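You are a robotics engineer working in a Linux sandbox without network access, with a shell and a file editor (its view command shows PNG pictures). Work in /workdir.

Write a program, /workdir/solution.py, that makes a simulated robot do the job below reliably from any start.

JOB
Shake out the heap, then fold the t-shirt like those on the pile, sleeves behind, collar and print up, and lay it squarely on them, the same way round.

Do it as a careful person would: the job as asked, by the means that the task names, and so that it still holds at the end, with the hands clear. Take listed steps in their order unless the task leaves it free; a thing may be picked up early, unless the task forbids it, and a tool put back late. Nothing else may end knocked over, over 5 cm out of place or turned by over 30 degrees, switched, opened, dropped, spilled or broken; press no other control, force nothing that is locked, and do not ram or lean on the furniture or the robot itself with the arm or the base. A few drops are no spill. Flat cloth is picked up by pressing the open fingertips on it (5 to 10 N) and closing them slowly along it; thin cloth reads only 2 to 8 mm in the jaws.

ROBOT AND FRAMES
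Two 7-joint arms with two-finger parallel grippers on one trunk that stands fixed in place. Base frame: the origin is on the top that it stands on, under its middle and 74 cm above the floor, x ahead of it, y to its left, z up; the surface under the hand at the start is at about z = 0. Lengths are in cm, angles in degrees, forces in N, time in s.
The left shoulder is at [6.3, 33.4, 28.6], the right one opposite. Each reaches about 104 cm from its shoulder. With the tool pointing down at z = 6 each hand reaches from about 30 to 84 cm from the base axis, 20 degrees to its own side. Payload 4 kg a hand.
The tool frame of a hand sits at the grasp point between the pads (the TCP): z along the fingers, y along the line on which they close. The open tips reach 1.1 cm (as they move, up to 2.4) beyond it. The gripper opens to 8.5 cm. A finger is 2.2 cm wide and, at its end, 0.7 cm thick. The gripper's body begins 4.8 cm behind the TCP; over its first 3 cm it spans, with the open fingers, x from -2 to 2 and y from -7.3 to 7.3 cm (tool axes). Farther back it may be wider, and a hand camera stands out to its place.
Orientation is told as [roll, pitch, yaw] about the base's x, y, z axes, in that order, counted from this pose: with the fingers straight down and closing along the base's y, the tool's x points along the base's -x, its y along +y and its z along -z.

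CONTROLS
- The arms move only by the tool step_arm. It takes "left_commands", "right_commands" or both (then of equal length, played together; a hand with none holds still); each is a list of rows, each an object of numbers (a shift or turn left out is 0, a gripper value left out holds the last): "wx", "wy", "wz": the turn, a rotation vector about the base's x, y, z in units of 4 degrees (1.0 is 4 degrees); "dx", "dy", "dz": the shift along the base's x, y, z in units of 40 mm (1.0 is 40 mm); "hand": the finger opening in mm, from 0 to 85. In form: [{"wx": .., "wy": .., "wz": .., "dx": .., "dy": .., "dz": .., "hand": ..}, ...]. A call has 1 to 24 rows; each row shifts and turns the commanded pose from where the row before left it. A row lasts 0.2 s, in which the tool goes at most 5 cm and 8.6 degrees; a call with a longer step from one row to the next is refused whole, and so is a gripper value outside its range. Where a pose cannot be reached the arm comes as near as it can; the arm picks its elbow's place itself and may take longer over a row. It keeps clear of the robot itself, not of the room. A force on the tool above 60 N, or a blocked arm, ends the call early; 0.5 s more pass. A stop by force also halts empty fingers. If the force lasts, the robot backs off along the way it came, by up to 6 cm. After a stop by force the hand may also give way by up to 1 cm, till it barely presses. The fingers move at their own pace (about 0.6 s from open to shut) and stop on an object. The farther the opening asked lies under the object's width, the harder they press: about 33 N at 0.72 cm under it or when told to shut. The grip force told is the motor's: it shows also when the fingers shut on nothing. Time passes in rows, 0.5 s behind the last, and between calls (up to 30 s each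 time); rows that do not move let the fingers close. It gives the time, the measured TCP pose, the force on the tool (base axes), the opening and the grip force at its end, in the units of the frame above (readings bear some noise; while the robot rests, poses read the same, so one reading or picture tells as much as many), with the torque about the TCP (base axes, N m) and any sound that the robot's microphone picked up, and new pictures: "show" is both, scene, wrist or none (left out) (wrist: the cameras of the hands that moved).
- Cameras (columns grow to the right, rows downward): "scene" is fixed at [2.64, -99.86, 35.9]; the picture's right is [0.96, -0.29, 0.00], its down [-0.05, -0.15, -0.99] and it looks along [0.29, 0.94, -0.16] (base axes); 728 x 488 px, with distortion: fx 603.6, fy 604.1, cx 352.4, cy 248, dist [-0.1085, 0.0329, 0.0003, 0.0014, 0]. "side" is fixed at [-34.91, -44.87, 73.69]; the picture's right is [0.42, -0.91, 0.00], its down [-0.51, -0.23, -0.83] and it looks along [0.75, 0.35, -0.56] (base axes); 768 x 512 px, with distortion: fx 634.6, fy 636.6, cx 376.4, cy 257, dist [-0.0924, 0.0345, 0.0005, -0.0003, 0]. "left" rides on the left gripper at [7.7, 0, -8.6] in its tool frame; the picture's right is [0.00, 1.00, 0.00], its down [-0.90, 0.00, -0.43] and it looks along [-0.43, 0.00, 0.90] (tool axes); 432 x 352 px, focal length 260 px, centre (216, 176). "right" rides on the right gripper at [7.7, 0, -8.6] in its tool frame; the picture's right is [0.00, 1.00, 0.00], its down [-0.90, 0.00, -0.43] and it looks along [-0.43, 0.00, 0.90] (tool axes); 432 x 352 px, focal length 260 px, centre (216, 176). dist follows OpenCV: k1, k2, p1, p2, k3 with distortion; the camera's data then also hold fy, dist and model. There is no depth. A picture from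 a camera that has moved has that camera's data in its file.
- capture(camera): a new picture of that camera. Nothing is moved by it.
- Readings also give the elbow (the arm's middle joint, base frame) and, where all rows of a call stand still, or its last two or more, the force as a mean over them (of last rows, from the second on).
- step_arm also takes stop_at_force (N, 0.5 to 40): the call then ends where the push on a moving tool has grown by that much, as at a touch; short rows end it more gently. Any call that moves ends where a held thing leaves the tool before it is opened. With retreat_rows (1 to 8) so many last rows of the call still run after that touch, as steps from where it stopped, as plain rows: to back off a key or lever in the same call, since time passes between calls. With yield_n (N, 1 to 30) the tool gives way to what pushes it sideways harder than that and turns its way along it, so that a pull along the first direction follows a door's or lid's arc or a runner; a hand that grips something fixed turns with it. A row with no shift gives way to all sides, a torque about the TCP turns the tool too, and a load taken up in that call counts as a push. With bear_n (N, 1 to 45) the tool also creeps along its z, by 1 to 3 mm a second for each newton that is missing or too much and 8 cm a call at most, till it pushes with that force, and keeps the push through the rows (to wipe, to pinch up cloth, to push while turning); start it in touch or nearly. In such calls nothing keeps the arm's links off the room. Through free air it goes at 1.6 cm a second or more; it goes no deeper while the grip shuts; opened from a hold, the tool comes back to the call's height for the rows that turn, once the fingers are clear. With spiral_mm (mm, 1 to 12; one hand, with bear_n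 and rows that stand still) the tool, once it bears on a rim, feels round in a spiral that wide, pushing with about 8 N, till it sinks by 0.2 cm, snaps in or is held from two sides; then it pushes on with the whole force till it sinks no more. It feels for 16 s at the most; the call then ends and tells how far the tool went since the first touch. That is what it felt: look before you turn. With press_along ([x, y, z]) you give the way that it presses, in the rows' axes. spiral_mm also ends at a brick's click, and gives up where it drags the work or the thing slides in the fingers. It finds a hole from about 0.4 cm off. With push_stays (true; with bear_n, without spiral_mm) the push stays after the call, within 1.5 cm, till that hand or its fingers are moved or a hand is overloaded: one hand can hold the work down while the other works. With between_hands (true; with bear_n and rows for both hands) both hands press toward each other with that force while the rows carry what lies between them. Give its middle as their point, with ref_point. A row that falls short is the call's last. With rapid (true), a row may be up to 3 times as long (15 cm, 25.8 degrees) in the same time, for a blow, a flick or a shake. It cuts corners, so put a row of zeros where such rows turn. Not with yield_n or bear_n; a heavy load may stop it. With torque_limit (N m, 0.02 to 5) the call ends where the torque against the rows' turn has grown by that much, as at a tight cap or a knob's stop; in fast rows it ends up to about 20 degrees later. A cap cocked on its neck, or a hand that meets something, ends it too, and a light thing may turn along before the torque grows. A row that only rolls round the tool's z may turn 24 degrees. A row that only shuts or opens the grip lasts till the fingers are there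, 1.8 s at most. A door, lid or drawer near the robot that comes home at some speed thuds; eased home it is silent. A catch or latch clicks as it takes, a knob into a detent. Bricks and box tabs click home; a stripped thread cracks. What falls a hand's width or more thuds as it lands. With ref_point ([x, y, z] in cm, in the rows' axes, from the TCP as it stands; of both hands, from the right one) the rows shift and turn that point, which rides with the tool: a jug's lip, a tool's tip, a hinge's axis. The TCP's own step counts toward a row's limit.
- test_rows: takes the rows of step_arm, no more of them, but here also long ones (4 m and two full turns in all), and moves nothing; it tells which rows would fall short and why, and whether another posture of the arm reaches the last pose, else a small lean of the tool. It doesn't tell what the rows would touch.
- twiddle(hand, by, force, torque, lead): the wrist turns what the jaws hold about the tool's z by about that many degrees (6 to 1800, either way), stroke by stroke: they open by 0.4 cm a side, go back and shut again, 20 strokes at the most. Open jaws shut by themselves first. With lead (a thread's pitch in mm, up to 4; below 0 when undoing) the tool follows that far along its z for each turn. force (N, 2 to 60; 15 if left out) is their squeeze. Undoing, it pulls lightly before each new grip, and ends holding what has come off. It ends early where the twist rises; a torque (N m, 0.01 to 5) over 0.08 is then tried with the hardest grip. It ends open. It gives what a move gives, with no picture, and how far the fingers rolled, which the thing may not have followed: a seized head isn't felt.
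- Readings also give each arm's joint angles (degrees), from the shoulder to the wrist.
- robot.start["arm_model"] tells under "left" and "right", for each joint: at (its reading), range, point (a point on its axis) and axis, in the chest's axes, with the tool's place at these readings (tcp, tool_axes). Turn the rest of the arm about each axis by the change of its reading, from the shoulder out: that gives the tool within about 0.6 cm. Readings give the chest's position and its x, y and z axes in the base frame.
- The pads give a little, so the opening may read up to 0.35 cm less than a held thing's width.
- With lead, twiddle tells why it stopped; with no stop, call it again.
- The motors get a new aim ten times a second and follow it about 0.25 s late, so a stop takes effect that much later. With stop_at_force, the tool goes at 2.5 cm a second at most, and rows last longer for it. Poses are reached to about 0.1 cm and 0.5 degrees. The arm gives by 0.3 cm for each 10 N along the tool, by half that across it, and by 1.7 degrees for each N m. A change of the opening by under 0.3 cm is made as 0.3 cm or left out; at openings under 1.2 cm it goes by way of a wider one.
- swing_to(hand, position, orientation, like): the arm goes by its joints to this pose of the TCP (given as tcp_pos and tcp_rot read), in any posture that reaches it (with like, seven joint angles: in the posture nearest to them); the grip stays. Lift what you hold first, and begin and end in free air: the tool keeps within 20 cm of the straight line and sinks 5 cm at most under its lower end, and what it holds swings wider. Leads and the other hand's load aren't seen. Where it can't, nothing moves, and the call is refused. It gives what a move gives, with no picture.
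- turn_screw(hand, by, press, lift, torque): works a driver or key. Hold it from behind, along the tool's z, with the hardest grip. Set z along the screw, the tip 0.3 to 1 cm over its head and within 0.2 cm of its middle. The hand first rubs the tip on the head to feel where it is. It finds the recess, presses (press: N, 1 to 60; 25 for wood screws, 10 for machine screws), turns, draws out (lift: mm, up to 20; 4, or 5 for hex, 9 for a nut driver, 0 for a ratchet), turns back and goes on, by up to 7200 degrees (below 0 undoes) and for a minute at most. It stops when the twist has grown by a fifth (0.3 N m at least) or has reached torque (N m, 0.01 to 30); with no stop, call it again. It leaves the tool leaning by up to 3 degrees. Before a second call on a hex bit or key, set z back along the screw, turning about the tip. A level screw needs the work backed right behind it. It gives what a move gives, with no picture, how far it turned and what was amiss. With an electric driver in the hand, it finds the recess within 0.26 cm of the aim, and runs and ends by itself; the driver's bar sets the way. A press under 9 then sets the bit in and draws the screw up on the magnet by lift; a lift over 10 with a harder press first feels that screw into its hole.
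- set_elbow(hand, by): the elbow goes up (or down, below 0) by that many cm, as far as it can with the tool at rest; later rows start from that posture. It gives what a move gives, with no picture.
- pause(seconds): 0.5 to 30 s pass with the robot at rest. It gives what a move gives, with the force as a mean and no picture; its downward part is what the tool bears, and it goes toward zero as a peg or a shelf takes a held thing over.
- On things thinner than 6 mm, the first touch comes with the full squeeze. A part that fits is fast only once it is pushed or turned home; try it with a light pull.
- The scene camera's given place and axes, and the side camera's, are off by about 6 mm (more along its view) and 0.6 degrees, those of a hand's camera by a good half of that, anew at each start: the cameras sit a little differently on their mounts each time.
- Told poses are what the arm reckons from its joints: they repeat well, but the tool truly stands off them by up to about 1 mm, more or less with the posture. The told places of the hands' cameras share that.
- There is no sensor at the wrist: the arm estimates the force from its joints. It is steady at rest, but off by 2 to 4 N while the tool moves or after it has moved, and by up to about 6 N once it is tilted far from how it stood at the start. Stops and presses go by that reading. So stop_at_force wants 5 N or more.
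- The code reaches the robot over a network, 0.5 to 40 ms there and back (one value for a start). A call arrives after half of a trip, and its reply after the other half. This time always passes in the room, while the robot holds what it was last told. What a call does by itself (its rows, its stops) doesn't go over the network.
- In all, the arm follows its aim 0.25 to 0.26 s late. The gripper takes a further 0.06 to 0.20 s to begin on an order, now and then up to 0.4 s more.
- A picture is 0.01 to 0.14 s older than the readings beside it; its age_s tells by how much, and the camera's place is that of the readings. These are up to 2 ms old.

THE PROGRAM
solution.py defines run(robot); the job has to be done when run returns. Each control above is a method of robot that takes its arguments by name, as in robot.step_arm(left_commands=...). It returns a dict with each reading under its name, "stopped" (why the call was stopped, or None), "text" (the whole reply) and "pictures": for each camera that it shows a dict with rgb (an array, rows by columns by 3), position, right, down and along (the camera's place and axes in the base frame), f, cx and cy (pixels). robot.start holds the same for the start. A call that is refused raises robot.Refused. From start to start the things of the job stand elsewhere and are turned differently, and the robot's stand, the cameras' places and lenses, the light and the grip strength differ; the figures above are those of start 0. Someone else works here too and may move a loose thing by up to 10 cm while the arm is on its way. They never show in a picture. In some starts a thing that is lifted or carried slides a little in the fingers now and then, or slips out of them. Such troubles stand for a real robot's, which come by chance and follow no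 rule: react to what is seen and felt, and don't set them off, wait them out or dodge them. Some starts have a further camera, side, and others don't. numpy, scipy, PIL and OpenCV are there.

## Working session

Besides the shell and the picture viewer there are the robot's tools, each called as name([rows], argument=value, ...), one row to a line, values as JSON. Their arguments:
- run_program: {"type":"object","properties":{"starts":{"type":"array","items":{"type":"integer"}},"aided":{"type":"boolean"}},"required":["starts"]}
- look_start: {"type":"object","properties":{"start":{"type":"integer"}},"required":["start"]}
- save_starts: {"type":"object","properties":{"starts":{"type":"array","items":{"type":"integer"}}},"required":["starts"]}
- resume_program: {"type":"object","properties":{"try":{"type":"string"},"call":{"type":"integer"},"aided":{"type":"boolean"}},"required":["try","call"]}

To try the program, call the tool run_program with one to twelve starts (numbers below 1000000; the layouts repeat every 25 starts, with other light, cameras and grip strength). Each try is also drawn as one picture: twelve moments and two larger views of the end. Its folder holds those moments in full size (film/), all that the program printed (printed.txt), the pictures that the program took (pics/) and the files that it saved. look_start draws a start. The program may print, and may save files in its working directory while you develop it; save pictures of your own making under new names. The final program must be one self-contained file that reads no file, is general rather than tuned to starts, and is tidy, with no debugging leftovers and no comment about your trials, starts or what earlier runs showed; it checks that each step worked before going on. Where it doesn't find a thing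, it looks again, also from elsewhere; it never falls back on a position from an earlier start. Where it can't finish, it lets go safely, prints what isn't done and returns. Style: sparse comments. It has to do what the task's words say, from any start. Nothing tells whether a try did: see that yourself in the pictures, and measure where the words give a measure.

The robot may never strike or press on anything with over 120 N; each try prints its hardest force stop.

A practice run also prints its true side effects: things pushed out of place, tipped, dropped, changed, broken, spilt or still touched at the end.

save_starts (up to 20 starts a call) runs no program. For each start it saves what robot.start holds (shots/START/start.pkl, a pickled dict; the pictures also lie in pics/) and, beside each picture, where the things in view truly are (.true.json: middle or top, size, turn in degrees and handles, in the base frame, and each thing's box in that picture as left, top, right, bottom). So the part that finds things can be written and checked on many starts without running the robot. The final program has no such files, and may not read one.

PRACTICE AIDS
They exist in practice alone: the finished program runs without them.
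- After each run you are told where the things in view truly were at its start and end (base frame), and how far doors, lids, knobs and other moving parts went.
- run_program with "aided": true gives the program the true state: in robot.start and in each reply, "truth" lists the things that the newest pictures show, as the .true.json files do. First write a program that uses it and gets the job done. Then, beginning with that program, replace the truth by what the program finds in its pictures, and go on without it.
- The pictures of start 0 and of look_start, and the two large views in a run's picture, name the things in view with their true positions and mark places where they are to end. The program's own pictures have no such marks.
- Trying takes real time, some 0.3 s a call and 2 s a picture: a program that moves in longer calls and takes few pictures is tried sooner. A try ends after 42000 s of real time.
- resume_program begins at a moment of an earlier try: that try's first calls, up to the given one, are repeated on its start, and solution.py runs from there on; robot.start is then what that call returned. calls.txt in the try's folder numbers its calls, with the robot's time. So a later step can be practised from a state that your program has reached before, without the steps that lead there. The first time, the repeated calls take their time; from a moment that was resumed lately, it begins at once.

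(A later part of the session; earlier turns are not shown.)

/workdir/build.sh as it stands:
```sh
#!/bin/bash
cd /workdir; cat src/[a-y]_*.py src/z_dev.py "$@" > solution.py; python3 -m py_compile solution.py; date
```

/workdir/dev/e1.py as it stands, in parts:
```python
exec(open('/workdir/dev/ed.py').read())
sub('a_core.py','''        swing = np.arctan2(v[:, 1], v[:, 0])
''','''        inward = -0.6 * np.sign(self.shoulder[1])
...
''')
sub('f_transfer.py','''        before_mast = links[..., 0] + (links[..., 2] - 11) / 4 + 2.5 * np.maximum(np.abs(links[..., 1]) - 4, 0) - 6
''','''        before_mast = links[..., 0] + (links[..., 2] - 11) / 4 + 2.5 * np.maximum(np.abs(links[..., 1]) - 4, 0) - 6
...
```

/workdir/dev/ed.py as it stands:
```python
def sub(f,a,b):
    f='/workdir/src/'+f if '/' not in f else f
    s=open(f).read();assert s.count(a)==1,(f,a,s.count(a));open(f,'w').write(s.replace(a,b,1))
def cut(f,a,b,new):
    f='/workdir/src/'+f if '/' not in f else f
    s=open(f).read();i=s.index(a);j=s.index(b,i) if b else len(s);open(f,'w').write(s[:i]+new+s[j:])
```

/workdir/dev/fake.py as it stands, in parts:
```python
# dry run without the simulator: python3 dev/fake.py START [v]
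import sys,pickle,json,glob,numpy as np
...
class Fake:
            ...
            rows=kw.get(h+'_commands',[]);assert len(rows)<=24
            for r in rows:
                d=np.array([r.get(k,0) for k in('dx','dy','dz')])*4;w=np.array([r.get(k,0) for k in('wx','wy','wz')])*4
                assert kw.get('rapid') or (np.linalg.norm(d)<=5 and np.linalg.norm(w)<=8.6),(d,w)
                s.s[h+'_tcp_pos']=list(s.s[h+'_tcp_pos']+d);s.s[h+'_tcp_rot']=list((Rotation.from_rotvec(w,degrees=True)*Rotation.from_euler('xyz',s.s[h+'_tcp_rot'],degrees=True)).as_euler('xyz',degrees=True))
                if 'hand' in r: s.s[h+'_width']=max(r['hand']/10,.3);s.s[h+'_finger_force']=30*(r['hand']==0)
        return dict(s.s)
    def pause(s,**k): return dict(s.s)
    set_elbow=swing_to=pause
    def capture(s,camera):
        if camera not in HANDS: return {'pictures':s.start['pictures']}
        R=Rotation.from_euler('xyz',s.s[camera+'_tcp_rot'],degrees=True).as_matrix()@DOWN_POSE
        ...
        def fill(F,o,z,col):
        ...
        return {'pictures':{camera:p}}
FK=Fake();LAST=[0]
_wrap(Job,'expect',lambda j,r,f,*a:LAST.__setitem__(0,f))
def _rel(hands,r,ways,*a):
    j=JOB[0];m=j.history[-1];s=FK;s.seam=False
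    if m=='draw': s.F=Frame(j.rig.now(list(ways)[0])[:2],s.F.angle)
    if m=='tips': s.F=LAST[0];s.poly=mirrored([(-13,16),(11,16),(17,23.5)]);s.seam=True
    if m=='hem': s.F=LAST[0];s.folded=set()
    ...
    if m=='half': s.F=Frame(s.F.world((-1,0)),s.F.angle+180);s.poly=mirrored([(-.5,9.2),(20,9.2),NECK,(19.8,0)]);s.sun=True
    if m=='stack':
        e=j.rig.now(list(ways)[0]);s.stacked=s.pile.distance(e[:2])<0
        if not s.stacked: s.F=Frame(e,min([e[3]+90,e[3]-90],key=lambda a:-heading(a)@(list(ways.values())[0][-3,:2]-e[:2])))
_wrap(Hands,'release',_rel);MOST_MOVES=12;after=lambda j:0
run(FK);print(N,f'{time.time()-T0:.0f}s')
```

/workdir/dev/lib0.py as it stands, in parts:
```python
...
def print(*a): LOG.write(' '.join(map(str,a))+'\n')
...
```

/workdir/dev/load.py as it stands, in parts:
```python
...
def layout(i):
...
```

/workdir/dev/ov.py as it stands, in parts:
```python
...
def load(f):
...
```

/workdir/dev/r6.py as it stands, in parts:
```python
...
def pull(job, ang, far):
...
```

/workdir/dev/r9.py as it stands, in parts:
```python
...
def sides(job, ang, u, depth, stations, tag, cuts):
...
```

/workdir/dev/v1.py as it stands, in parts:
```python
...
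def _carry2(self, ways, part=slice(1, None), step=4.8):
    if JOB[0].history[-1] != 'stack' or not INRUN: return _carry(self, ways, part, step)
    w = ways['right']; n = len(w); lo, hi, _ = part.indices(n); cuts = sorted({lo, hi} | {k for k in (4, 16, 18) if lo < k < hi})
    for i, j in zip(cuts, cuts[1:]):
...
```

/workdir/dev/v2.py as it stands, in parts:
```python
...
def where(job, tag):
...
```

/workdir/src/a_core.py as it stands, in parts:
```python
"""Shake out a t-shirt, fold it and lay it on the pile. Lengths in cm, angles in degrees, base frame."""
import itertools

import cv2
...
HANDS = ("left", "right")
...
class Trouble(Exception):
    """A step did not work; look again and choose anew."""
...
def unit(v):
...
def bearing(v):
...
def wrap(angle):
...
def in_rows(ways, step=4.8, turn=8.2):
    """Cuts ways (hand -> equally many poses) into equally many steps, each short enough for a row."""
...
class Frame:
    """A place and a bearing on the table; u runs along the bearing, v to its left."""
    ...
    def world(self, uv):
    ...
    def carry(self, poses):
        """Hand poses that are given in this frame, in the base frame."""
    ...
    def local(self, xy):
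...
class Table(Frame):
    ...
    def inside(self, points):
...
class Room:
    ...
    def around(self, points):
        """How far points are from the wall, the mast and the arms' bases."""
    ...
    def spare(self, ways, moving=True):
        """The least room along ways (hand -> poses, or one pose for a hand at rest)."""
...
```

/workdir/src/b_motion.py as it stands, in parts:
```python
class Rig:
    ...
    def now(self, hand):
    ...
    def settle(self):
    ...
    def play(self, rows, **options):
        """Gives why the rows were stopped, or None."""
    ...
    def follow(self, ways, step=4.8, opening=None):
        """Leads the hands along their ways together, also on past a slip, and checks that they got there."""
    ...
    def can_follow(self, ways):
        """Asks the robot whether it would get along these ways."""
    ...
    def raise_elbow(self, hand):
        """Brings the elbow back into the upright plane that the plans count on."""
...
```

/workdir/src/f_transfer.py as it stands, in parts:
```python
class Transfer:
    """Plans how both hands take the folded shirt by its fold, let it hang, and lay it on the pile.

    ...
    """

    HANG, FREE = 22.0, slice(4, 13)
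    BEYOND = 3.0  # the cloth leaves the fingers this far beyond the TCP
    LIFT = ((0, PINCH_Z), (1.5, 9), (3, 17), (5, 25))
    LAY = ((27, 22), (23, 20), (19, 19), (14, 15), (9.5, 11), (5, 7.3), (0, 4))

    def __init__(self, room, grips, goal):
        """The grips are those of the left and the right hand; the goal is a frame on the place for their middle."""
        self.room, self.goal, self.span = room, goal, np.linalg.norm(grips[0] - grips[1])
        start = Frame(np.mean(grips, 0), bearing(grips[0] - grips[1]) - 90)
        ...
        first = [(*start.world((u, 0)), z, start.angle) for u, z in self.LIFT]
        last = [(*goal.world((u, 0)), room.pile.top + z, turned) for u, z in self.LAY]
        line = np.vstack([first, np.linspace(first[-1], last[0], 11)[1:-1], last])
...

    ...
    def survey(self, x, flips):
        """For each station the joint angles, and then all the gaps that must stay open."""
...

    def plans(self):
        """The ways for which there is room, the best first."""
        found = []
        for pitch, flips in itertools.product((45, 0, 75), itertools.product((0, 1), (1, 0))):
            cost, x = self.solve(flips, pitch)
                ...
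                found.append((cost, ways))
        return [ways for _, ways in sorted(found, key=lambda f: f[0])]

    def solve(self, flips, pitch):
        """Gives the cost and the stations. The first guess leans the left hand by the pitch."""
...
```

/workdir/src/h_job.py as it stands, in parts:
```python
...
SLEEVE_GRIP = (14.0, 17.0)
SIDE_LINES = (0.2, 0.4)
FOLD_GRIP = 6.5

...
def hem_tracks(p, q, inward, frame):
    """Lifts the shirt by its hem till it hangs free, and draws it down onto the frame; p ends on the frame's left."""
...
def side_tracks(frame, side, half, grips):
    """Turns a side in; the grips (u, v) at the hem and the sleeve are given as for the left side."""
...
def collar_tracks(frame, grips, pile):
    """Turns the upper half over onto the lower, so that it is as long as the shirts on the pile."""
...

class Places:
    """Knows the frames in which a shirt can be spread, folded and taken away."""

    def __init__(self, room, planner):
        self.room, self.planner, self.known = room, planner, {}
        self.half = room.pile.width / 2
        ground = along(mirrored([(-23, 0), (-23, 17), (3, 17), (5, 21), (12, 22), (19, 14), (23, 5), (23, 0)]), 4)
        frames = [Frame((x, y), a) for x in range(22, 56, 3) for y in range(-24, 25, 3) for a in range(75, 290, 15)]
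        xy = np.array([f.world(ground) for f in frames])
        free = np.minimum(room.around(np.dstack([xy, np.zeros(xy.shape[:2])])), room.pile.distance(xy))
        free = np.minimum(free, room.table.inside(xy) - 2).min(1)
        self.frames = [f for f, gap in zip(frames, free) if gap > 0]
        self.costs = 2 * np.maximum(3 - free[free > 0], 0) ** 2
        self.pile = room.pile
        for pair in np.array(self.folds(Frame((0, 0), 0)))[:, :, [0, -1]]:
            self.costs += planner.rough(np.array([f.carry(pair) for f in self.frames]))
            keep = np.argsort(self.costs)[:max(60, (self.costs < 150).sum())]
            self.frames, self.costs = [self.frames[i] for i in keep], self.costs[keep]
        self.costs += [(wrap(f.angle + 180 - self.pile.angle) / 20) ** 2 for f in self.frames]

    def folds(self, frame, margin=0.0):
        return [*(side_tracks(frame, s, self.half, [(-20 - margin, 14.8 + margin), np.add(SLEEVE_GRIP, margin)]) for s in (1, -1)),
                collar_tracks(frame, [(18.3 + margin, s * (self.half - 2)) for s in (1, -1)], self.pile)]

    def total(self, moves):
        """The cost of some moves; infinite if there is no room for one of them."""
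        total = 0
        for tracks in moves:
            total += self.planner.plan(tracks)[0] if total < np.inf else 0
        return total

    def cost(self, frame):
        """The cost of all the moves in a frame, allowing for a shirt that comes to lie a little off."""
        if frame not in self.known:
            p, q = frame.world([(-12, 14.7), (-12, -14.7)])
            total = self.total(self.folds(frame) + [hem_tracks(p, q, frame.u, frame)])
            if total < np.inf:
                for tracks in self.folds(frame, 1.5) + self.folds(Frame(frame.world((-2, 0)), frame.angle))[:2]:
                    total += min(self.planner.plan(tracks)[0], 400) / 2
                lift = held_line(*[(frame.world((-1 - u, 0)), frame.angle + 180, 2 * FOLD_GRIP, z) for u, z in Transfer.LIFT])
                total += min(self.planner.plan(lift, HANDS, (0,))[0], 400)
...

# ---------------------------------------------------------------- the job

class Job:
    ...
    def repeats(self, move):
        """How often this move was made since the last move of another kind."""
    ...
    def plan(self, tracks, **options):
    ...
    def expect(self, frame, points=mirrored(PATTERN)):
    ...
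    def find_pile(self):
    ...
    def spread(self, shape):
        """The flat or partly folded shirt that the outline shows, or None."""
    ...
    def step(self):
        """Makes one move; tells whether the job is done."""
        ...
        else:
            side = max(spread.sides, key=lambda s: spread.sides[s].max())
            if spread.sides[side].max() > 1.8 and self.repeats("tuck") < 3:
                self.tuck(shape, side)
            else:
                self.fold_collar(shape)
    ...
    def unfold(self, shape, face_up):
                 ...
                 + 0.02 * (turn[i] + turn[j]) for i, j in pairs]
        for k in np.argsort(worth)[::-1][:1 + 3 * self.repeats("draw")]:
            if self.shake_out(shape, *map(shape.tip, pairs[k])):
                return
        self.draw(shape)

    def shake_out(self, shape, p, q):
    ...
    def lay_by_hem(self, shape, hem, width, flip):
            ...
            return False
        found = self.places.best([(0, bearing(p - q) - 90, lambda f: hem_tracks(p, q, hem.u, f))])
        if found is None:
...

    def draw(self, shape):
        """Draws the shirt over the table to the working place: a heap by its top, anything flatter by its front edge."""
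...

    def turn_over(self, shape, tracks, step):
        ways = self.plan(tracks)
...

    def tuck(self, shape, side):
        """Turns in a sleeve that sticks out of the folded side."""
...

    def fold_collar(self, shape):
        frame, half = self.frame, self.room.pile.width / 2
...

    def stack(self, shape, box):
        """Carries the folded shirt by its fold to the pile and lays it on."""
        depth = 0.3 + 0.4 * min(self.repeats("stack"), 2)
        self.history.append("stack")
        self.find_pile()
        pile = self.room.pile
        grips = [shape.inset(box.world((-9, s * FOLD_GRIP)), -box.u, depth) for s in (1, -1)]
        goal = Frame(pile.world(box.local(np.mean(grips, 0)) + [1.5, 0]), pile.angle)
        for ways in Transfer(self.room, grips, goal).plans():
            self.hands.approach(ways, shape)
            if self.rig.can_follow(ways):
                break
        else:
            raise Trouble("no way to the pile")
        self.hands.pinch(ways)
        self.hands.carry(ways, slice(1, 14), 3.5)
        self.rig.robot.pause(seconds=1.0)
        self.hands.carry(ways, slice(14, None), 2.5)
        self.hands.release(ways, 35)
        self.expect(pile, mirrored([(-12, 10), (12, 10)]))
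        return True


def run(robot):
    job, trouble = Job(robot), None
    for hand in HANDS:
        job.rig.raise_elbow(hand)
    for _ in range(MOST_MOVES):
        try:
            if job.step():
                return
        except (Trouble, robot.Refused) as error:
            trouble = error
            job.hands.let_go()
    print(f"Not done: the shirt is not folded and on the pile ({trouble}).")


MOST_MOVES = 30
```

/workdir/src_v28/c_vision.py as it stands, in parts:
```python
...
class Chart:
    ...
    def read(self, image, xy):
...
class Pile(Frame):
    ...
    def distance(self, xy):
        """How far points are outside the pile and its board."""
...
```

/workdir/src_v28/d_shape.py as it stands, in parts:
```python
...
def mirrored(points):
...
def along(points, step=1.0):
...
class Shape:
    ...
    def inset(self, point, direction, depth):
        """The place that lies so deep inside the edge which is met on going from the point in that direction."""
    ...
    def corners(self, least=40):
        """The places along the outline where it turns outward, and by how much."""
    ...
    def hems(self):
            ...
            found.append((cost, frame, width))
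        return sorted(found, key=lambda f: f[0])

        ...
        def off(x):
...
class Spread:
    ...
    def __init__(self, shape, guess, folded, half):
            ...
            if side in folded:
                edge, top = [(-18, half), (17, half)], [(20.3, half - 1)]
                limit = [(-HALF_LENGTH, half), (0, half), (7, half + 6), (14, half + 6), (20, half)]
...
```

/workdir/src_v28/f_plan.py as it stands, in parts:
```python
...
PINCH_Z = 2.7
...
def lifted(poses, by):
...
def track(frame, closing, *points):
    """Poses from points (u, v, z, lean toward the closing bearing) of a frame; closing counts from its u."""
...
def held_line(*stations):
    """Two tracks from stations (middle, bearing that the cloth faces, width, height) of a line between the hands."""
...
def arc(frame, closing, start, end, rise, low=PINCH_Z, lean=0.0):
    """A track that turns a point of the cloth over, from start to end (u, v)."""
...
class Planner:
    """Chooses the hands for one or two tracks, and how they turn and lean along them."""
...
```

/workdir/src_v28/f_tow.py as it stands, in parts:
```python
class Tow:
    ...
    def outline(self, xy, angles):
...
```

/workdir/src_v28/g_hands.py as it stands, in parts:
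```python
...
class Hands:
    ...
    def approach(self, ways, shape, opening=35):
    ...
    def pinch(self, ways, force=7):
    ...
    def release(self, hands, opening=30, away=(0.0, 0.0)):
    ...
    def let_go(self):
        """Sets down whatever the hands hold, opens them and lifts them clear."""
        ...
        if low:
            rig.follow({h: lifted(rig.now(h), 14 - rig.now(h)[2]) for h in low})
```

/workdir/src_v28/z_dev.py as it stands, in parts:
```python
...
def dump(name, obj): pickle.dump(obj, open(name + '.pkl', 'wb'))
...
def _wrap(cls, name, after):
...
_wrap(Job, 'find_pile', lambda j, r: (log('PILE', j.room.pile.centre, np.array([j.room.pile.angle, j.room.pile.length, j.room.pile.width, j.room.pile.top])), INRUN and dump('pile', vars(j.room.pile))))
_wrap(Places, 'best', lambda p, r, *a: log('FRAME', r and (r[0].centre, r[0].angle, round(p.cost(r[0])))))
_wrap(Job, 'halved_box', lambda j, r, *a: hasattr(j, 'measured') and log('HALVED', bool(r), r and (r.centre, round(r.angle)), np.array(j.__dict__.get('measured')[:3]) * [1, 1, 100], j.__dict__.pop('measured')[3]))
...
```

View /workdir/dev/a.png

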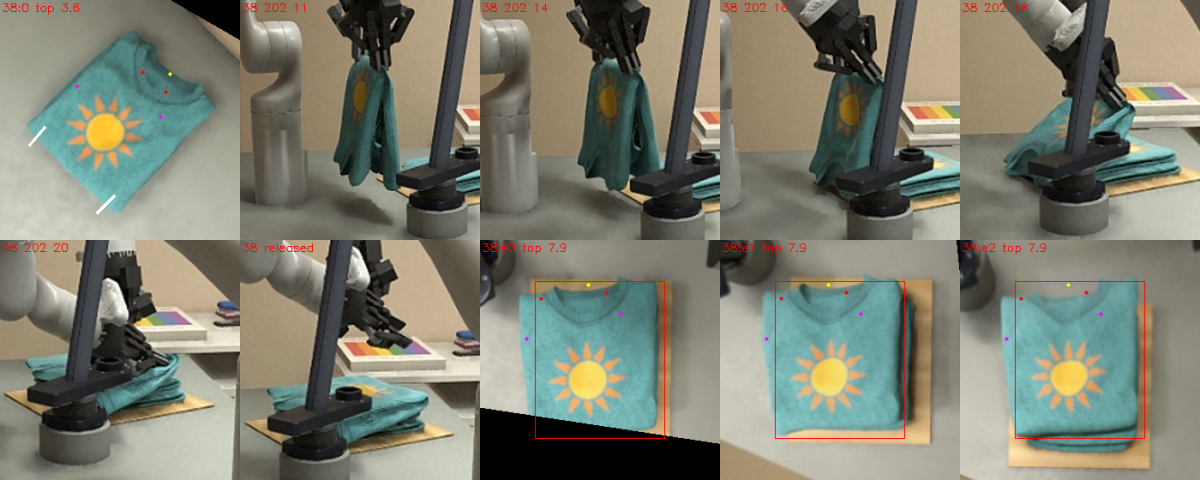

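```bash
cd /workdir; python3 dev/story.py 28 | cut -c1-520; python3 dev/tile.py 28 32 2.9 8 228:0,1,2,3,4,5,6,7 233:0,1,2,3,4,5,6,7 234:0,1,2,3,4,5,6,7 237:0,1,2,3,4,5,6,7
```

```text
225 |0:A296 F40,-3,255 tips |1:A981/s14 F40,-3,255 hem |2:A1419 S[] side1 |3:A1121 S[1] side-1 |4:A751 S[-1,1] half |5:A373/s38 stack
226 |0:A295 Fnone draw |1:A342 Fnone Fnone Fnone Fnone draw |2:A356/s12 Fnone Fnone Fnone Fnone Fnone Fnone Fnone draw |3:A359/s12 Fnone Fnone Fnone Fnone Fnone Fnone Fnone Fnone Fnone Fnone draw |4:A371/s13 Fnone Fnone Fnone Fnone Fnone Fnone Fnone Fnone Fnone draw |5:A401/s18 Fnone Fnone Fnone Fnone Fnone Fnone Fnone Fnone Fnone Fnone Fnone Fnone Fnone draw |6:A405/s20 Fnone Fnone Fnone Fnone Fnone Fnone Fnone Fnone Fnone draw !left hand fell short CRASH
227 |0:A312 draw |1:A306 F37,15,150 tips |2:A928/s4 F37,15,150 hem |3:A1398 S[] side1 |4:A1082 S[1] side-1 |5:A780 S[-1,1] half |6:A387/s40 stack
228 |0:A299 draw |1:A312 F34,6,195 tips |2:A529 F34,6,195 tips |3:A516 F34,6,195 tips |4:A438 F34,6,195 tips |5:A718 F37,9,315 hem |6:A663/s4 F34,6,195 hem |7:A1301/s40 F34,6,195 tips |8:A953/s42 draw |9:A1006/s60 F34,6,195 tips
229 |0:A296 F34,0,285 tips |1:A991/s14 F34,0,285 hem |2:A1461 S[] side1 |3:A1136 S[1] side-1 |4:A777 S[-1,1] half !left hand holds nothing !no place to look from |5:A736 S[-1,1] half |6:A388/s38 stack [#159 stop] !stopped in row 4 (right hand): held thing left tool; command |7:A446/s42 !no way to pile |8:A425/s40 !no way to pile
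231 |0:A305 F37,-9,240 tips |1:A994/s10 F40,-3,255 hem |2:A1435 S[] side1 |3:A1149 S[1] side-1 |4:A779 S[-1,1] half |5:A351/s37 stack !right hand holds nothing |6:A354/s35 stack !right hand holds nothing |7:A354/s36 stack !right hand holds nothing |8:A356/s36 stack
233 |0:A310 draw |1:A314 F34,6,195 tips |2:A564 F34,6,195 tips |3:A645 F34,6,195 tips |4:A470 F34,6,195 tips |5:A636 F34,6,195 tips |6:A558 F34,6,195 tips |7:A1031/s30 F34,6,195 hem |8:A1460 S[] side1 |9:A1114 S[1] side-1
234 |0:A300 draw |1:A317 F34,6,195 tips |2:A558 F34,6,195 tips |3:A547 F34,6,195 tips |4:A423 F34,6,195 tips |5:A731 F40,15,120 hem |6:A745/s7 F40,15,120 tips |7:A1061/s22 F37,15,135 hem |8:A1410/s38 S[] F37,9,300 hem |9:A1326 S[] side1
235 |0:A303 F37,-6,330 tips |1:A973/s12 F37,-6,330 hem |2:A1448 S[] side1 |3:A1110 S[1] side-1 |4:A811 S[-1,1] half |5:A359/s37 stack
237 |0:A305 draw |1:A339 F34,6,195 tips |2:A533 F34,6,195 tips |3:A532 F34,6,195 tips |4:A419 F34,6,195 tips |5:A532 F34,6,195 tips |6:A478 F34,6,195 tips |7:A700 F34,6,195 tips |8:A983/s13 F34,6,195 hem |9:A1401 S[] side1
238 |0:A304 F31,0,285 tips |1:A1021/s4 F31,0,285 hem |2:A1449 S[] side1 |3:A1118 S[1] side-1 |4:A759 S[-1,1] half !right hand holds nothing |5:A712 S[-1,1] half |6:A376/s37 stack
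244 |0:A308 draw |1:A308 F34,6,195 tips |2:A931/s22 F34,6,195 hem |3:A1392 S[] side1 |4:A1118 S[1] side-1 |5:A774 S[-1,1] half |6:A402/s38 stack
```

View /workdir/dev/a.png

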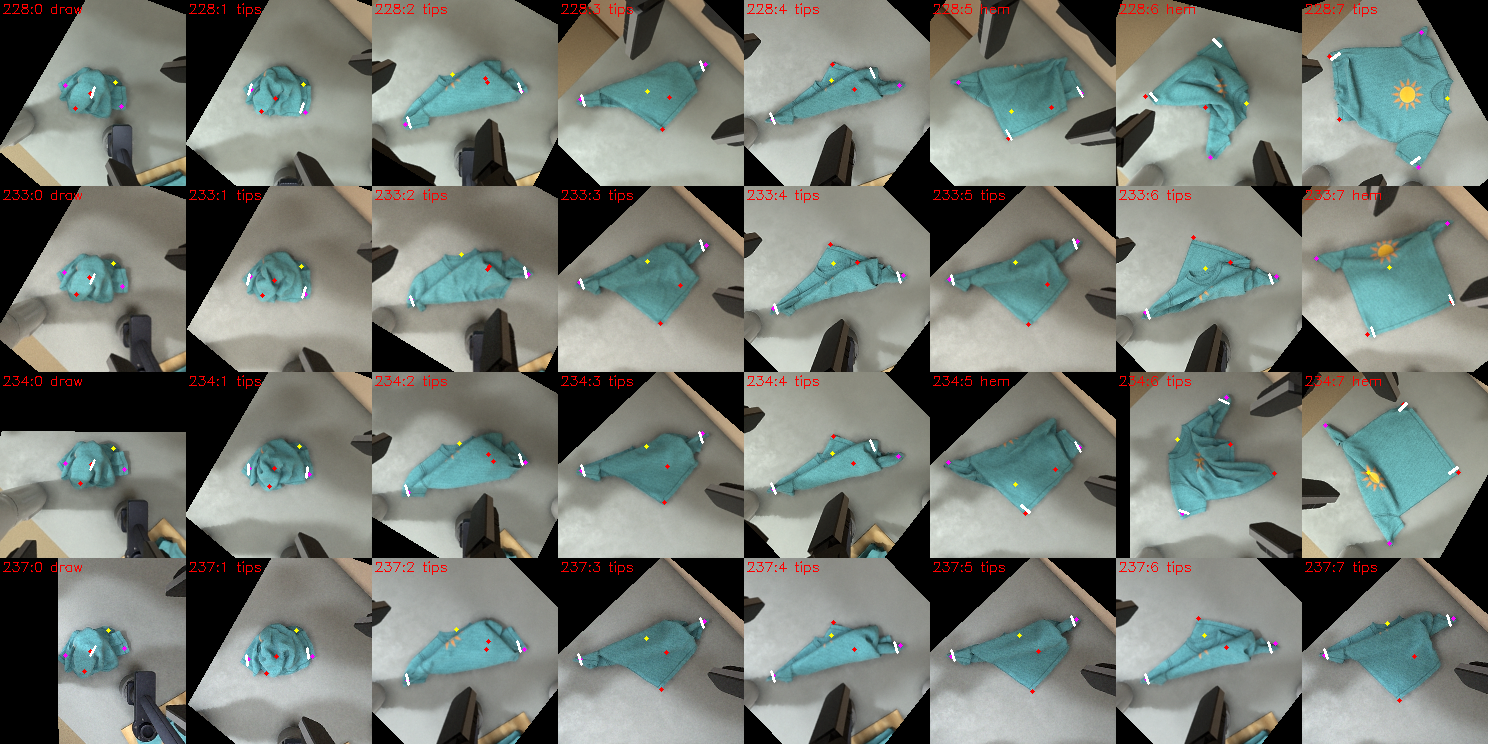

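```bash
cd /workdir && cp -r src src_v38 && python3 - <<'EOF'
exec(open('dev/ed.py').read())
cut('h_job.py','class Places:','# ---------------------------------------------------------------- the job','''class Places:
    """Knows the frames in which a shirt can be spread, folded and taken away."""

    UNFIT = 1500

    def __init__(self, room, planner):
        self.room, self.planner, self.pile, self.half = room, planner, room.pile, room.pile.width / 2
        ground = along(mirrored([(-23, 0), (-23, 17), (3, 17), (5, 21), (12, 22), (19, 14), (23, 5), (23, 0)]), 4)
        frames = [Frame((x, y), a) for x in range(22, 56, 3) for y in range(-24, 25, 3) for a in range(75, 290, 15)]
        xy = np.array([f.world(ground) for f in frames])
        free = np.minimum(room.around(np.dstack([xy, np.zeros(xy.shape[:2])])), room.pile.distance(xy))
        free = np.minimum(free, room.table.inside(xy) - 2).min(1)
        frames = [f for f, gap in zip(frames, free) if gap > 0]
        extra = 2 * np.maximum(3 - free[free > 0], 0) ** 2 + [(wrap(f.angle + 180 - self.pile.angle) / 20) ** 2 for f in frames]
        rough = extra + sum(planner.rough(np.array([f.carry(pair) for f in frames]))
                            for pair in np.array(self.folds(Frame((0, 0), 0)))[:, :, [0, -1]])
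        self.frames, self.costs = [], []
        for _ in range(min(70, len(frames))):
            i = rough.argmin()
            self.frames.append(frames[i])
            self.costs.append(min(self.cost(frames[i]) + extra[i], self.UNFIT))
            rough += self.nearness(frames[i], frames) * (4 + self.costs[-1] / 25)
            rough[i] = np.inf
        self.costs = np.array(self.costs)
        self.middle = np.mean([self.frames[i].centre for i in np.argsort(self.costs)[:8]], 0)

    def folds(self, frame, margin=0.0):
        return [*(side_tracks(frame, s, self.half, [(-20 - margin, 14.8 + margin), np.add(SLEEVE_GRIP, margin)]) for s in (1, -1)),
                collar_tracks(frame, [(18.3 + margin, s * (self.half - 2)) for s in (1, -1)], self.pile)]

    def total(self, moves):
        """The cost of some moves; infinite if there is no room for one of them."""
        total = 0
        for tracks in moves:
            total += self.planner.plan(tracks)[0] if total < np.inf else 0
        return total

    def cost(self, frame):
        """The cost of all the moves in a frame, allowing for a shirt that comes to lie a little off."""
        p, q = frame.world([(-12, 14.7), (-12, -14.7)])
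        total = self.total(self.folds(frame) + [hem_tracks(p, q, frame.u, frame)])
        if total < np.inf:
            for tracks in self.folds(frame, 1.5) + self.folds(Frame(frame.world((-2, 0)), frame.angle))[:2]:
                total += min(self.planner.plan(tracks)[0], 400) / 2
            lift = held_line(*[(frame.world((-1 - u, 0)), frame.angle + 180, 2 * FOLD_GRIP, z) for u, z in Transfer.LIFT])
            total += min(self.planner.plan(lift, HANDS, (0,))[0], 400)
        return total

    @staticmethod
    def nearness(frame, frames):
        """1 for the frames that are much like this one, else 0."""
        return np.array([np.linalg.norm(f.centre - frame.centre) < 5 and abs(wrap(f.angle - frame.angle)) < 10 for f in frames], float)

    def suits(self, frame):
        """Whether a shirt can be folded where it lies; if not, frames like this one become dearer."""
        if abs(wrap(frame.angle)) > 62 and self.total(self.folds(frame)) < np.inf:
            return True
        self.costs += 150 * self.nearness(frame, self.frames)
        return False

    def best(self, options, most=np.inf):
        """The cheapest of options (cost, bearing, frame -> tracks) in any frame: the frame and the ways, or None."""
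        order = sorted((cost + extra + (wrap(frame.angle - angle) / 14) ** 2, i, k) for k, (extra, angle, _) in enumerate(options)
                       for i, (frame, cost) in enumerate(zip(self.frames, self.costs)) if cost < most)
        least, found = np.inf, None
        for cost, i, k in order:
            if cost + 15 > least:
                break
            more, ways = self.planner.plan(options[k][2](self.frames[i]))
            if cost + more < least:
                least, found = cost + more, (self.frames[i], ways)
        return found


''')
sub('h_job.py','lambda f: hem_tracks(p, q, hem.u, f))])','lambda f: hem_tracks(p, q, hem.u, f))], Places.UNFIT)')
sub('z_dev.py','round(p.cost(r[0]))','round(p.costs[p.frames.index(r[0])])')
EOF
cat > dev/t3.py <<'EOF'
exec(open('/workdir/dev/load.py').read())
for i in map(int,sys.argv[1:]):
    s,room,h=layout(i);p=room.pile;p.length,p.width,p.top=22.3,18.5,4.7
    t0=time.time();P=Places(room,Planner(room));o=np.argsort(P.costs)
    print(i,round(room.table.angle),p.centre.round(),round(wrap(p.angle)),' '.join(f'{P.frames[k].centre[0]:.0f},{P.frames[k].centre[1]:.0f},{P.frames[k].angle:.0f}:{P.costs[k]:.0f}(#{k})' for k in o[[0,1,2,5,10]]),(P.costs<P.UNFIT).sum(),f'{time.time()-t0:.0f}s',flush=True)
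    pickle.dump(([(f.centre,f.angle) for f in P.frames],P.costs),open(f'/workdir/dev/tr/P{i}.pkl','wb'))
EOF
export OPENBLAS_NUM_THREADS=1; (python3 dev/t3.py $(seq 0 2 24) > /tmp/a.txt & python3 dev/t3.py $(seq 1 2 23) > /tmp/b.txt; wait); sort -n /tmp/a.txt /tmp/b.txt
```

```text
Still running in the background as job /tmp/bash_jobs.1000/7c1b3d645352 (pid 13176).
```

```bash
cat /tmp/bash_jobs.1000/7c1b3d645352/stdout | sed 's/  */ /g'; cat /tmp/bash_jobs.1000/7c1b3d645352/stderr | tail -5
```

```text
0 0 [ 16. -57.] 11 40,0,255:111(#61) 37,-9,240:120(#9) 40,-3,255:122(#25) 37,9,120:127(#31) 46,-6,270:135(#44) 51 54s
1 44 [ 28. -40.] 39 43,-9,135:323(#54) 46,-12,135:370(#57) 28,0,285:405(#28) 37,-3,135:709(#34) 34,0,225:1236(#61) 11 22s
2 -45 [-24. -12.] -20 37,15,120:176(#51) 37,15,105:191(#15) 34,12,105:206(#30) 34,9,105:215(#34) 31,9,120:261(#9) 37 37s
3 -46 [-22. -16.] -69 37,9,120:127(#46) 37,6,105:128(#19) 37,6,120:128(#25) 37,12,135:134(#14) 37,6,90:154(#5) 54 56s
4 45 [ 39. -42.] 27 34,-3,255:196(#12) 31,0,285:199(#37) 34,-3,270:202(#5) 31,-3,255:244(#1) 31,-3,285:277(#63) 34 46s
5 0 [ 17. -57.] 13 40,-9,255:118(#68) 37,-9,240:120(#7) 40,-3,255:122(#20) 43,0,270:128(#34) 40,3,105:131(#58) 51 53s
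6 0 [ 16. -56.] -13 40,0,105:110(#48) 37,9,120:120(#36) 40,3,105:122(#20) 37,6,120:123(#7) 37,9,105:129(#51) 52 54s
7 45 [ 36. -41.] 23 31,-3,270:200(#36) 31,0,285:201(#32) 34,-3,255:205(#10) 31,0,270:250(#30) 34,-3,105:287(#65) 33 48s
8 -45 [-22. -17.] -64 40,12,120:107(#33) 40,15,120:123(#5) 37,9,120:129(#48) 34,6,105:149(#37) 37,9,75:160(#6) 55 45s
9 -46 [-20. -11.] -46 40,15,120:122(#5) 37,9,120:123(#34) 43,15,120:125(#38) 43,12,105:137(#41) 37,12,105:151(#48) 55 46s
10 45 [ 26. -41.] 53 37,-9,150:179(#46) 43,-9,135:402(#68) 28,0,285:408(#37) 28,0,270:602(#34) 40,-6,135:762(#55) 18 27s
11 0 [ 14. -55.] 17 40,0,255:109(#53) 40,-9,255:117(#61) 37,-9,240:119(#7) 46,6,270:124(#50) 34,-6,255:133(#17) 52 50s
12 -46 [-18. -14.] -58 40,15,120:121(#4) 37,9,120:122(#31) 43,15,120:125(#36) 43,12,105:135(#39) 31,6,105:151(#0) 54 46s
13 45 [ 37. -39.] 47 31,3,285:259(#16) 37,0,150:266(#27) 37,-3,165:273(#5) 28,3,270:470(#58) 34,3,120:605(#32) 22 36s
14 0 [ 13. -56.] 14 40,0,255:110(#59) 37,-9,240:119(#8) 40,-3,255:121(#21) 43,-9,255:126(#32) 46,-6,270:132(#44) 50 50s
15 45 [ 39. -50.] 48 31,-6,255:212(#17) 34,-9,255:219(#7) 31,-6,270:264(#1) 31,-9,255:273(#23) 34,-6,165:467(#60) 23 31s
16 44 [ 38. -40.] 50 31,0,285:197(#8) 31,0,270:248(#12) 31,3,285:249(#26) 28,0,270:261(#41) 31,3,270:389(#4) 26 39s
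17 44 [ 42. -55.] 21 37,-15,240:166(#25) 37,-15,255:176(#5) 34,-9,255:193(#18) 40,-15,255:199(#20) 37,-12,270:242(#11) 42 40s
18 -46 [-18. -15.] -21 40,12,120:109(#67) 37,9,120:125(#30) 40,15,120:126(#6) 43,15,105:132(#48) 37,12,105:153(#57) 53 48s
19 -45 [-21. -18.] -63 34,9,120:134(#2) 37,9,120:145(#49) 34,6,105:149(#20) 37,6,105:162(#7) 34,6,90:189(#68) 46 49s
20 -45 [-20. -16.] -66 37,9,120:129(#37) 34,9,120:131(#1) 37,6,105:133(#7) 37,9,105:145(#59) 31,0,75:172(#45) 53 53s
21 -45 [-18. -15.] -20 40,15,120:125(#7) 37,9,120:126(#29) 43,15,120:128(#31) 37,6,105:143(#20) 37,15,135:157(#2) 53 49s
22 -44 [-22. -15.] -13 34,9,120:138(#2) 37,9,120:146(#61) 34,6,105:155(#29) 37,6,105:168(#11) 37,6,90:203(#15) 45 48s
23 0 [ 18. -56.] -10 40,0,105:111(#56) 40,9,105:119(#66) 37,9,120:120(#9) 46,-6,90:123(#48) 40,-3,255:130(#50) 51 51s
24 -46 [-22. -14.] -45 37,9,120:118(#28) 43,12,105:121(#59) 40,9,120:122(#48) 43,15,120:127(#36) 34,6,105:133(#2) 53 47s
```

```bash
cd /workdir && python3 - <<'EOF'
exec(open('dev/ed.py').read())
cut('h_job.py','    def draw(self, shape):','    def turn_over(','''    def draw(self, shape, tips):
        """Draws the shirt toward the working place: by the tip that is harder to reach, else by any part that can be."""
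        p, q = sorted(tips, key=lambda xy: -xy[1])
        middle = self.places.middle + self.rig.random.normal(0, 1.5 * min(self.repeats("draw"), 4), 2)
        reach, shift = 17 * unit(unit(p - q) + [0, 1]), middle - shape.centre
        self.history.append("draw")

        def rank(pull):
            hand, tip, target = pull
            cost = self.planner.plan([track(Frame(tip, bearing(reach)), 90, (0, 0, PINCH_Z), (0, 0, 14))], (hand,))[0]
            return np.linalg.norm(target - tip) < 6, unit(target - tip) @ unit(shape.centre - tip) > 0.5, -cost

        others = [shape.tip(i) for i in sorted(shape.corners(25)[0], key=lambda i: -shape.outline[i] @ shift)] + [shape.centre]
        pulls = [pull[1:] for pull in sorted(zip(HANDS, (p, q), (middle + reach, middle - reach)), key=rank)]
        for grip, target in pulls + [(xy, xy + shift) for xy in others]:
            far = np.linalg.norm(target - grip)
            line = track(Frame(grip, bearing(target - grip)), 0, (0, 0, PINCH_Z), *[(s * far, 0, 7) for s in (0.1, 0.5, 0.9)], (far, 0, 3.5))
            ways = self.planner.plan([line], turns=(0, 30, -30, 60, -60, 90))[1]
            if ways:
                self.hands.approach(ways, shape)
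                self.hands.pinch(ways)
                self.expected = np.vstack([self.expected + 0.3 * (target - grip), target])
                self.hands.carry(ways)
                self.hands.release(ways, 40)
                return
        raise Trouble("the shirt is out of reach")

''')
sub('h_job.py','''        for k in np.argsort(worth)[::-1][:1 + 3 * self.repeats("draw")]:
            if self.shake_out(shape, *map(shape.tip, pairs[k])):
                return
        self.draw(shape)
''','''        pairs = [[shape.tip(i) for i in pairs[k]] for k in np.argsort(worth)[::-1]]
        if not any(self.shake_out(shape, *pair) for pair in pairs[:1 + 3 * max(self.repeats("draw") - 1, 0)]):
            self.draw(shape, pairs[0])
''')
sub('h_job.py','SIDE_LINES = (0.2, 0.4)\n','SIDE_LINES = (-1.0, 0.35)  # narrower at the hem, where the flaps loosen while the shirt hangs\n')
sub('d_shape.py','edge, top = [(-18, half), (17, half)]','edge, top = [(-18, half - 1.2), (17, half)]')
sub('f_transfer.py','LAY = ((27, 22), (23, 20), (19, 19), (14, 15), (9.5, 11), (5, 7.3), (0, 4))','LAY = ((26, 24), (21.5, 22), (17, 19.5), (12.5, 15.5), (8, 11.5), (4, 7.7), (0, 4))')
sub('f_transfer.py','BEYOND = 3.0','BEYOND = 3.5')
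sub('g_hands.py','''            rig.follow({h: lifted(rig.now(h), 14 - rig.now(h)[2]) for h in low})''','''            rig.play({h: [{"dz": 0.8}] * 3 for h in low})''')
sub('h_job.py','''    for hand in HANDS:
        job.rig.raise_elbow(hand)
    for _ in range(MOST_MOVES):
        try:
            if job.step():
                return
        except (Trouble, robot.Refused) as error:
            trouble = error
            job.hands.let_go()
''','''    for hand in HANDS:
        job.rig.raise_elbow(hand)
    for _ in range(MOST_MOVES):
        try:
            if job.step():
                return
        except (Trouble, robot.Refused) as error:
            trouble = error
            with contextlib.suppress(robot.Refused):
                job.hands.let_go()
''')
sub('a_core.py','import itertools\n','import contextlib\nimport itertools\n')
s=open('dev/fake.py').read()
s=s.replace("    set_elbow=swing_to=pause\n","    set_elbow=swing_to=pause\n    def test_rows(s,**k): return {}\n")
s=s.replace("if m=='draw': s.F=Frame(j.rig.now(list(ways)[0])[:2],s.F.angle)","if m=='draw':\n        w=list(ways.values())[0];P=s.F.world(s.poly);d=np.linalg.norm(P-w[0,:2],axis=1);P=P+np.clip(1.1-d/25,.15,1)[:,None]*(w[-1,:2]-w[0,:2]);s.F=Frame(P.mean(0),0);s.poly=cv2.convexHull(s.F.local(P).astype('f4'))[:,0]")
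s=s[:s.index("    if m=='stack':")]+"    if m=='stack': s.stacked=True\n"+s[s.index("_wrap(Hands,'release'"):]
s=s.replace("FK=Fake();","Rig.safe_rows=lambda r,h,w:len(w)-1\nFK=Fake();")
open('dev/fake.py','w').write(s)
EOF
./build.sh dev/r0.py dev/v1.py; bash dev/fakeall.sh 0 24 > /tmp/fk.txt 2>&1; cat /tmp/fk.txt
```

```text
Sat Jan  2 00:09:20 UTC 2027
Still running in the background as job /tmp/bash_jobs.1000/458d7e1ea7fd (pid 13226).
```

```bash
cat /tmp/fk.txt | sed 's/  */ /g' | cut -c1-200
```

```text
0 ([40., 0.]), 255.0, 110) tips hem s1 s-1 tuck tuck tuck half stack 0 71s
1 ([ 46., -12.]), 135.0, 311) tips hem s1 s-1 tuck tuck tuck half stack 1 38s
2 ([37., 15.]), 120.0, 175) draw tips hem s1 s-1 tuck tuck tuck half stack 2 57s
3 ([37., 9.]), 120.0, 124) draw tips hem s1 s-1 half stack 3 67s
4 ([34., -3.]), 255.0, 193) tips hem s1 s-1 tuck tuck tuck half stack 4 61s
5 ([37., 9.]), 120.0, 127) draw tips hem s1 s-1 tuck tuck half stack stack stack stack 4 TROUBLE no way to the pile < stack 5 89s
6 ([40., -3.]), 240.0, 124) tips hem s1 s-1 tuck tuck tuck half stack 6 73s
7 ([31., 0.]), 285.0, 201) tips hem s1 s-1 tuck tuck tuck half stack 7 56s
8 ([40., 12.]), 120.0, 107) draw tips hem s1 s-1 tuck tuck tuck half stack 8 62s
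9 ([37., 9.]), 120.0, 123) draw tips hem s1 s-1 tuck tuck tuck half stack 9 66s
10 ([37., -9.]), 150.0, 179) tips hem s1 s-1 tuck tuck tuck half stack 10 43s
11 ([40., 3.]), 255.0, 106) tips hem s1 s-1 tuck tuck tuck half stack 11 69s
12 ([37., 9.]), 120.0, 123) draw tips hem s1 s-1 tuck tuck tuck half stack 12 64s
13 ([31., 3.]), 285.0, 258) tips hem s1 s-1 tuck tuck tuck half stack 13 50s
14 ([40., 0.]), 255.0, 112) tips hem s1 s-1 tuck tuck tuck half stack 14 70s
15 ([31., -6.]), 255.0, 217) tips hem s1 s-1 tuck tuck tuck half stack 15 49s
16 ([31., 0.]), 285.0, 195) tips hem s1 s-1 tuck tuck tuck half stack 16 53s
17 ([ 40., -15.]), 240.0, 166) tips hem s1 s-1 tuck tuck tuck half stack 17 58s
18 ([37., 3.]), 255.0, 209) tips tips hem s1 s-1 tuck tuck tuck half stack 1 TROUBLE no free way for the arms < travel<bring<approach<shake_out<<genexpr><unfol 18 99s
19 ([34., 9.]), 120.0, 132) draw tips hem s1 s-1 tuck tuck tuck half stack 19 63s
20 ([37., 9.]), 120.0, 127) tips hem s1 s-1 tuck tuck tuck half stack 20 87s
21 ([37., 9.]), 120.0, 124) tips hem s1 s-1 tuck tuck tuck half stack 21 66s
22 ([34., 9.]), 120.0, 134) draw tips hem s1 s-1 half stack 22 67s
23 ([ 40., -12.]), 240.0, 107) tips hem s1 s-1 half stack 23 61s
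24 ([40., 9.]), 120.0, 118) tips hem s1 s-1 tuck tuck tuck half stack 24 74s
```

```bash
cd /workdir && grep 'HALVED\|PILE' dev/fk/5.txt | head -3; grep -B1 -A1 TROUBLE dev/fk/18.txt | cut -c1-200; cat > dev/t4.py <<'EOF'
exec(open('/workdir/dev/load.py').read())
for a in sys.argv[1:]:
    i,x,y,ang=map(int,a.split(','))
    s,room,h=layout(i);p=room.pile;p.length,p.width,p.top=22.3,18.5,4.7
    F=Frame((x,y),ang+180);T=Transfer(room,F.world([(1,6.5),(1,-6.5)]),Frame(p.world((-9,0)),p.angle));o=[]
    for pitch, flips in itertools.product((45, 0, 75), itertools.product((0, 1), (1, 0))):
        c,X=T.solve(flips,pitch);w=T.ways(X,flips);b=T.survey(np.linspace(X[:-1],X[1:],4).reshape(-1,10),flips)[:,12:-1]
        o.append(f'{c:.0f}/{b.min():.1f}/{room.spare(in_rows(w)):.1f}')
    print(a,' '.join(o))
EOF
OPENBLAS_NUM_THREADS=1 python3 dev/t4.py 5,37,9,120 5,37,-9,240 0,40,0,255 6,37,9,120 11,40,3,105 23,40,0,105 1,43,-9,135
```

```text
PILE [ 17.3 -57.1] [14.8 22.3 18.6  4.5]
HALVED True (array([42.6, -0.9]), -62) [21.4 18.2 97.5] [-3.3 -0.1]
PILE [ 17.4 -57.1] [14.8 22.2 18.7  4.5]
FRAME (array([34.,  9.]), 120.0, 118)
TROUBLE no free way for the arms < travel<bring<approach<shake_out<<genexpr><unfold
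LOOK 1 area 295 sun 0 at [22.1 15.1] views 1 hems [] open None top None
5,37,9,120 230/-3.5/-50.0 162/-2.2/-4.8 243/-0.2/-50.0 169/-2.1/-2.2 538/-8.2/-50.0 403/-8.3/-10.8 885/-10.0/-50.0 948/-9.6/-50.0 233/-1.8/-50.0 163/-3.2/-4.8 232/-0.9/-50.0 169/-2.2/-2.4
5,37,-9,240 228/-3.2/-50.0 27/0.6/0.6 413/-0.5/-50.0 214/0.5/-2.1 526/-7.6/-10.1 267/-8.2/-10.8 993/-9.4/-50.0 963/-10.0/-10.4 230/-6.6/-50.0 33/0.5/0.5 480/0.5/-50.0 354/-3.3/-7.8
0,40,0,255 234/-14.8/-50.0 35/0.4/0.4 458/-0.7/-50.0 230/0.5/-0.7 523/-8.7/-50.0 247/-8.5/-10.7 1739/-10.9/-50.0 1113/-10.6/-50.0 252/-1.3/-50.0 41/0.3/0.3 450/0.2/-50.0 220/0.5/-2.2
6,37,9,120 37/0.6/0.6 166/-2.3/-50.0 37/0.5/0.5 168/-5.3/-50.0 38/0.5/0.5 165/-1.8/-50.0 37/0.5/0.5 170/-3.3/-50.0 37/0.4/0.4 166/-2.2/-50.0 39/0.6/0.6 168/-4.6/-50.0
11,40,3,105 266/-4.7/-50.0 204/-0.8/-50.0 738/-7.6/-50.0 629/-8.0/-50.0 757/-11.0/-50.0 739/-8.3/-9.9 1192/-12.5/-50.0 952/-9.0/-10.0 256/-2.8/-50.0 193/-3.2/-50.0 277/-2.8/-50.0 208/0.2/-50.0
23,40,0,105 33/0.6/0.6 162/-3.0/-4.4 30/0.6/0.6 160/-2.1/-3.3 33/0.6/0.6 158/-3.1/-3.7 30/0.6/0.6 162/-2.0/-2.3 33/0.7/0.7 158/-6.0/-3.7 30/0.6/0.6 160/-1.9/-3.3
1,43,-9,135 27/0.5/0.6 27/0.6/0.6 23/1.2/1.2 19/1.3/1.3 27/0.4/0.5 25/0.6/0.6 170/-5.0/-3.6 165/0.6/-2.2 27/0.5/0.6 23/0.6/0.6 810/-2.8/-50.0 632/-6.6/-50.0
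```

```bash
cd /workdir && python3 - <<'EOF'
exec(open('dev/ed.py').read())
sub('f_transfer.py','''    def __init__(self, room, grips, goal):
        """The grips are those of the left and the right hand; the goal is a frame on the place for their middle."""
''','''    def __init__(self, room, grips, goal, level):
        """The grips are the left and the right hand's; the goal is a frame for their middle, on a top at that level."""
''')
sub('f_transfer.py','room.pile.top + z, turned)','level + z, turned)')
sub('f_transfer.py','''    def plans(self):
        """The ways for which there is room, the best first."""
        found = []
        for pitch, flips in itertools.product((45, 0, 75), itertools.product((0, 1), (1, 0))):''','''    def plans(self, pitches=(45, 0, 75)):
        """The costs and ways of the plans for which there is room, the best first."""
        found = []
        for pitch, flips in itertools.product(pitches, itertools.product((0, 1), repeat=2)):''')
sub('f_transfer.py','return [ways for _, ways in sorted(found, key=lambda f: f[0])]','return sorted(found, key=lambda f: f[0])')
sub('h_job.py','''        self.costs = np.array(self.costs)
''','''        self.costs, angles = np.array(self.costs), np.array([f.angle for f in self.frames])
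        for angle in set(angles[self.costs < self.costs.min() + 500]):
            frame = self.frames[np.where(angles == angle, self.costs, np.inf).argmin()]
            grips = frame.world([(-1, -FOLD_GRIP), (-1, FOLD_GRIP)])
            plans = Transfer(room, grips, Frame(self.pile.world((-9, 0)), self.pile.angle), self.pile.top).plans((45,))
            self.costs[angles == angle] += min([cost for cost, _ in plans] + [400])
''')
sub('h_job.py','''        extra = 2 * np.maximum(3 - free[free > 0], 0) ** 2 + [(wrap(f.angle + 180 - self.pile.angle) / 20) ** 2 for f in frames]
''','''        extra = 2 * np.maximum(3 - free[free > 0], 0) ** 2
''')
sub('h_job.py','''            lift = held_line(*[(frame.world((-1 - u, 0)), frame.angle + 180, 2 * FOLD_GRIP, z) for u, z in Transfer.LIFT])
            total += min(self.planner.plan(lift, HANDS, (0,))[0], 400)
''','')
sub('h_job.py','self.cost(frames[i]) + extra[i], self.UNFIT))','self.cost(frames[i]) + extra[i], self.UNFIT))')
sub('h_job.py','''            side = max(spread.sides, key=lambda s: spread.sides[s].max())
            if spread.sides[side].max() > 1.8 and self.repeats("tuck") < 3:
                self.tuck(shape, side)
''','''            widest = max(self.frame.local(shape.outline), key=lambda uv: abs(uv[1]))
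            if abs(widest[1]) > self.room.pile.width / 2 + 1.7 and self.repeats("tuck") < 3:
                self.tuck(shape, widest)
''')
cut('h_job.py','    def tuck(self','    def fold_collar','''    def tuck(self, shape, tip):
        """Turns in a sleeve that sticks out of a folded side."""
        self.history.append("tuck")
        half, side, u, v = self.room.pile.width / 2, np.sign(tip[1]), tip[0], abs(tip[1]) - 1.2
        self.turn_over(shape, [arc(self.frame, -90 * side, (u, side * v), (u, side * min(2 * half - v - 3, half - 4)), 4, 4.0, 20)], 3)

''')
cut('h_job.py','    def stack(self, shape, box):','def run(robot)','''    def stack(self, shape, box):
        """Carries the folded shirt by its fold onto the pile; failing that, to a place from which it can go on."""
        depth = 0.3 + 0.4 * min(self.repeats("stack"), 2)
        self.history.append("stack")
        self.find_pile()
        pile, places = self.room.pile, self.places
        grips = [shape.inset(box.world((-9, s * FOLD_GRIP)), -box.u, depth) for s in (1, -1)]
        goals = [(Frame(pile.world(box.local(np.mean(grips, 0)) + [1.5, 0]), pile.angle), pile.top)]
        goals += [(Frame(places.frames[i].centre, places.frames[i].angle + 180), 0.0) for i in np.argsort(places.costs)[:5]]
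        for goal, level in goals:
            for _, ways in Transfer(self.room, grips, goal, level).plans():
                self.hands.approach(ways, shape)
                if self.rig.can_follow(ways):
                    self.hands.pinch(ways)
                    self.hands.carry(ways, slice(1, Transfer.FREE.stop + 1), 3.5)
                    self.rig.settle()
                    self.hands.carry(ways, slice(Transfer.FREE.stop + 1, None), 2.5)
                    self.hands.release(ways, 35)
                    self.expect(goal, mirrored([(-3, 10), (21, 10)]))
                    return level > 0
        raise Trouble("no way to the pile")


''')
s=open('dev/v1.py').read().replace("(4, 16, 18)","(4, 17)")
open('dev/v1.py','w').write(s)
EOF
./build.sh dev/r0.py dev/v1.py; for i in 5 1; do OPENBLAS_NUM_THREADS=1 python3 dev/fake.py $i | grep 'FRAME\|HIST\|TROU\|s$' & done; wait
```

```text
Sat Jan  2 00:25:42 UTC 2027
FRAME (array([34., -6.]), 165.0, 365)
FRAME (array([ 46., -12.]), 135.0, 290)
HISTORY ['tips', 'hem', 'side 1', 'side -1', 'half', 'stack']
1 43s
FRAME (array([37., -9.]), 240.0, 123)
FRAME (array([40., -3.]), 255.0, 121)
HISTORY ['draw', 'tips', 'hem', 'side 1', 'side -1', 'half', 'stack']
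5 100s
```

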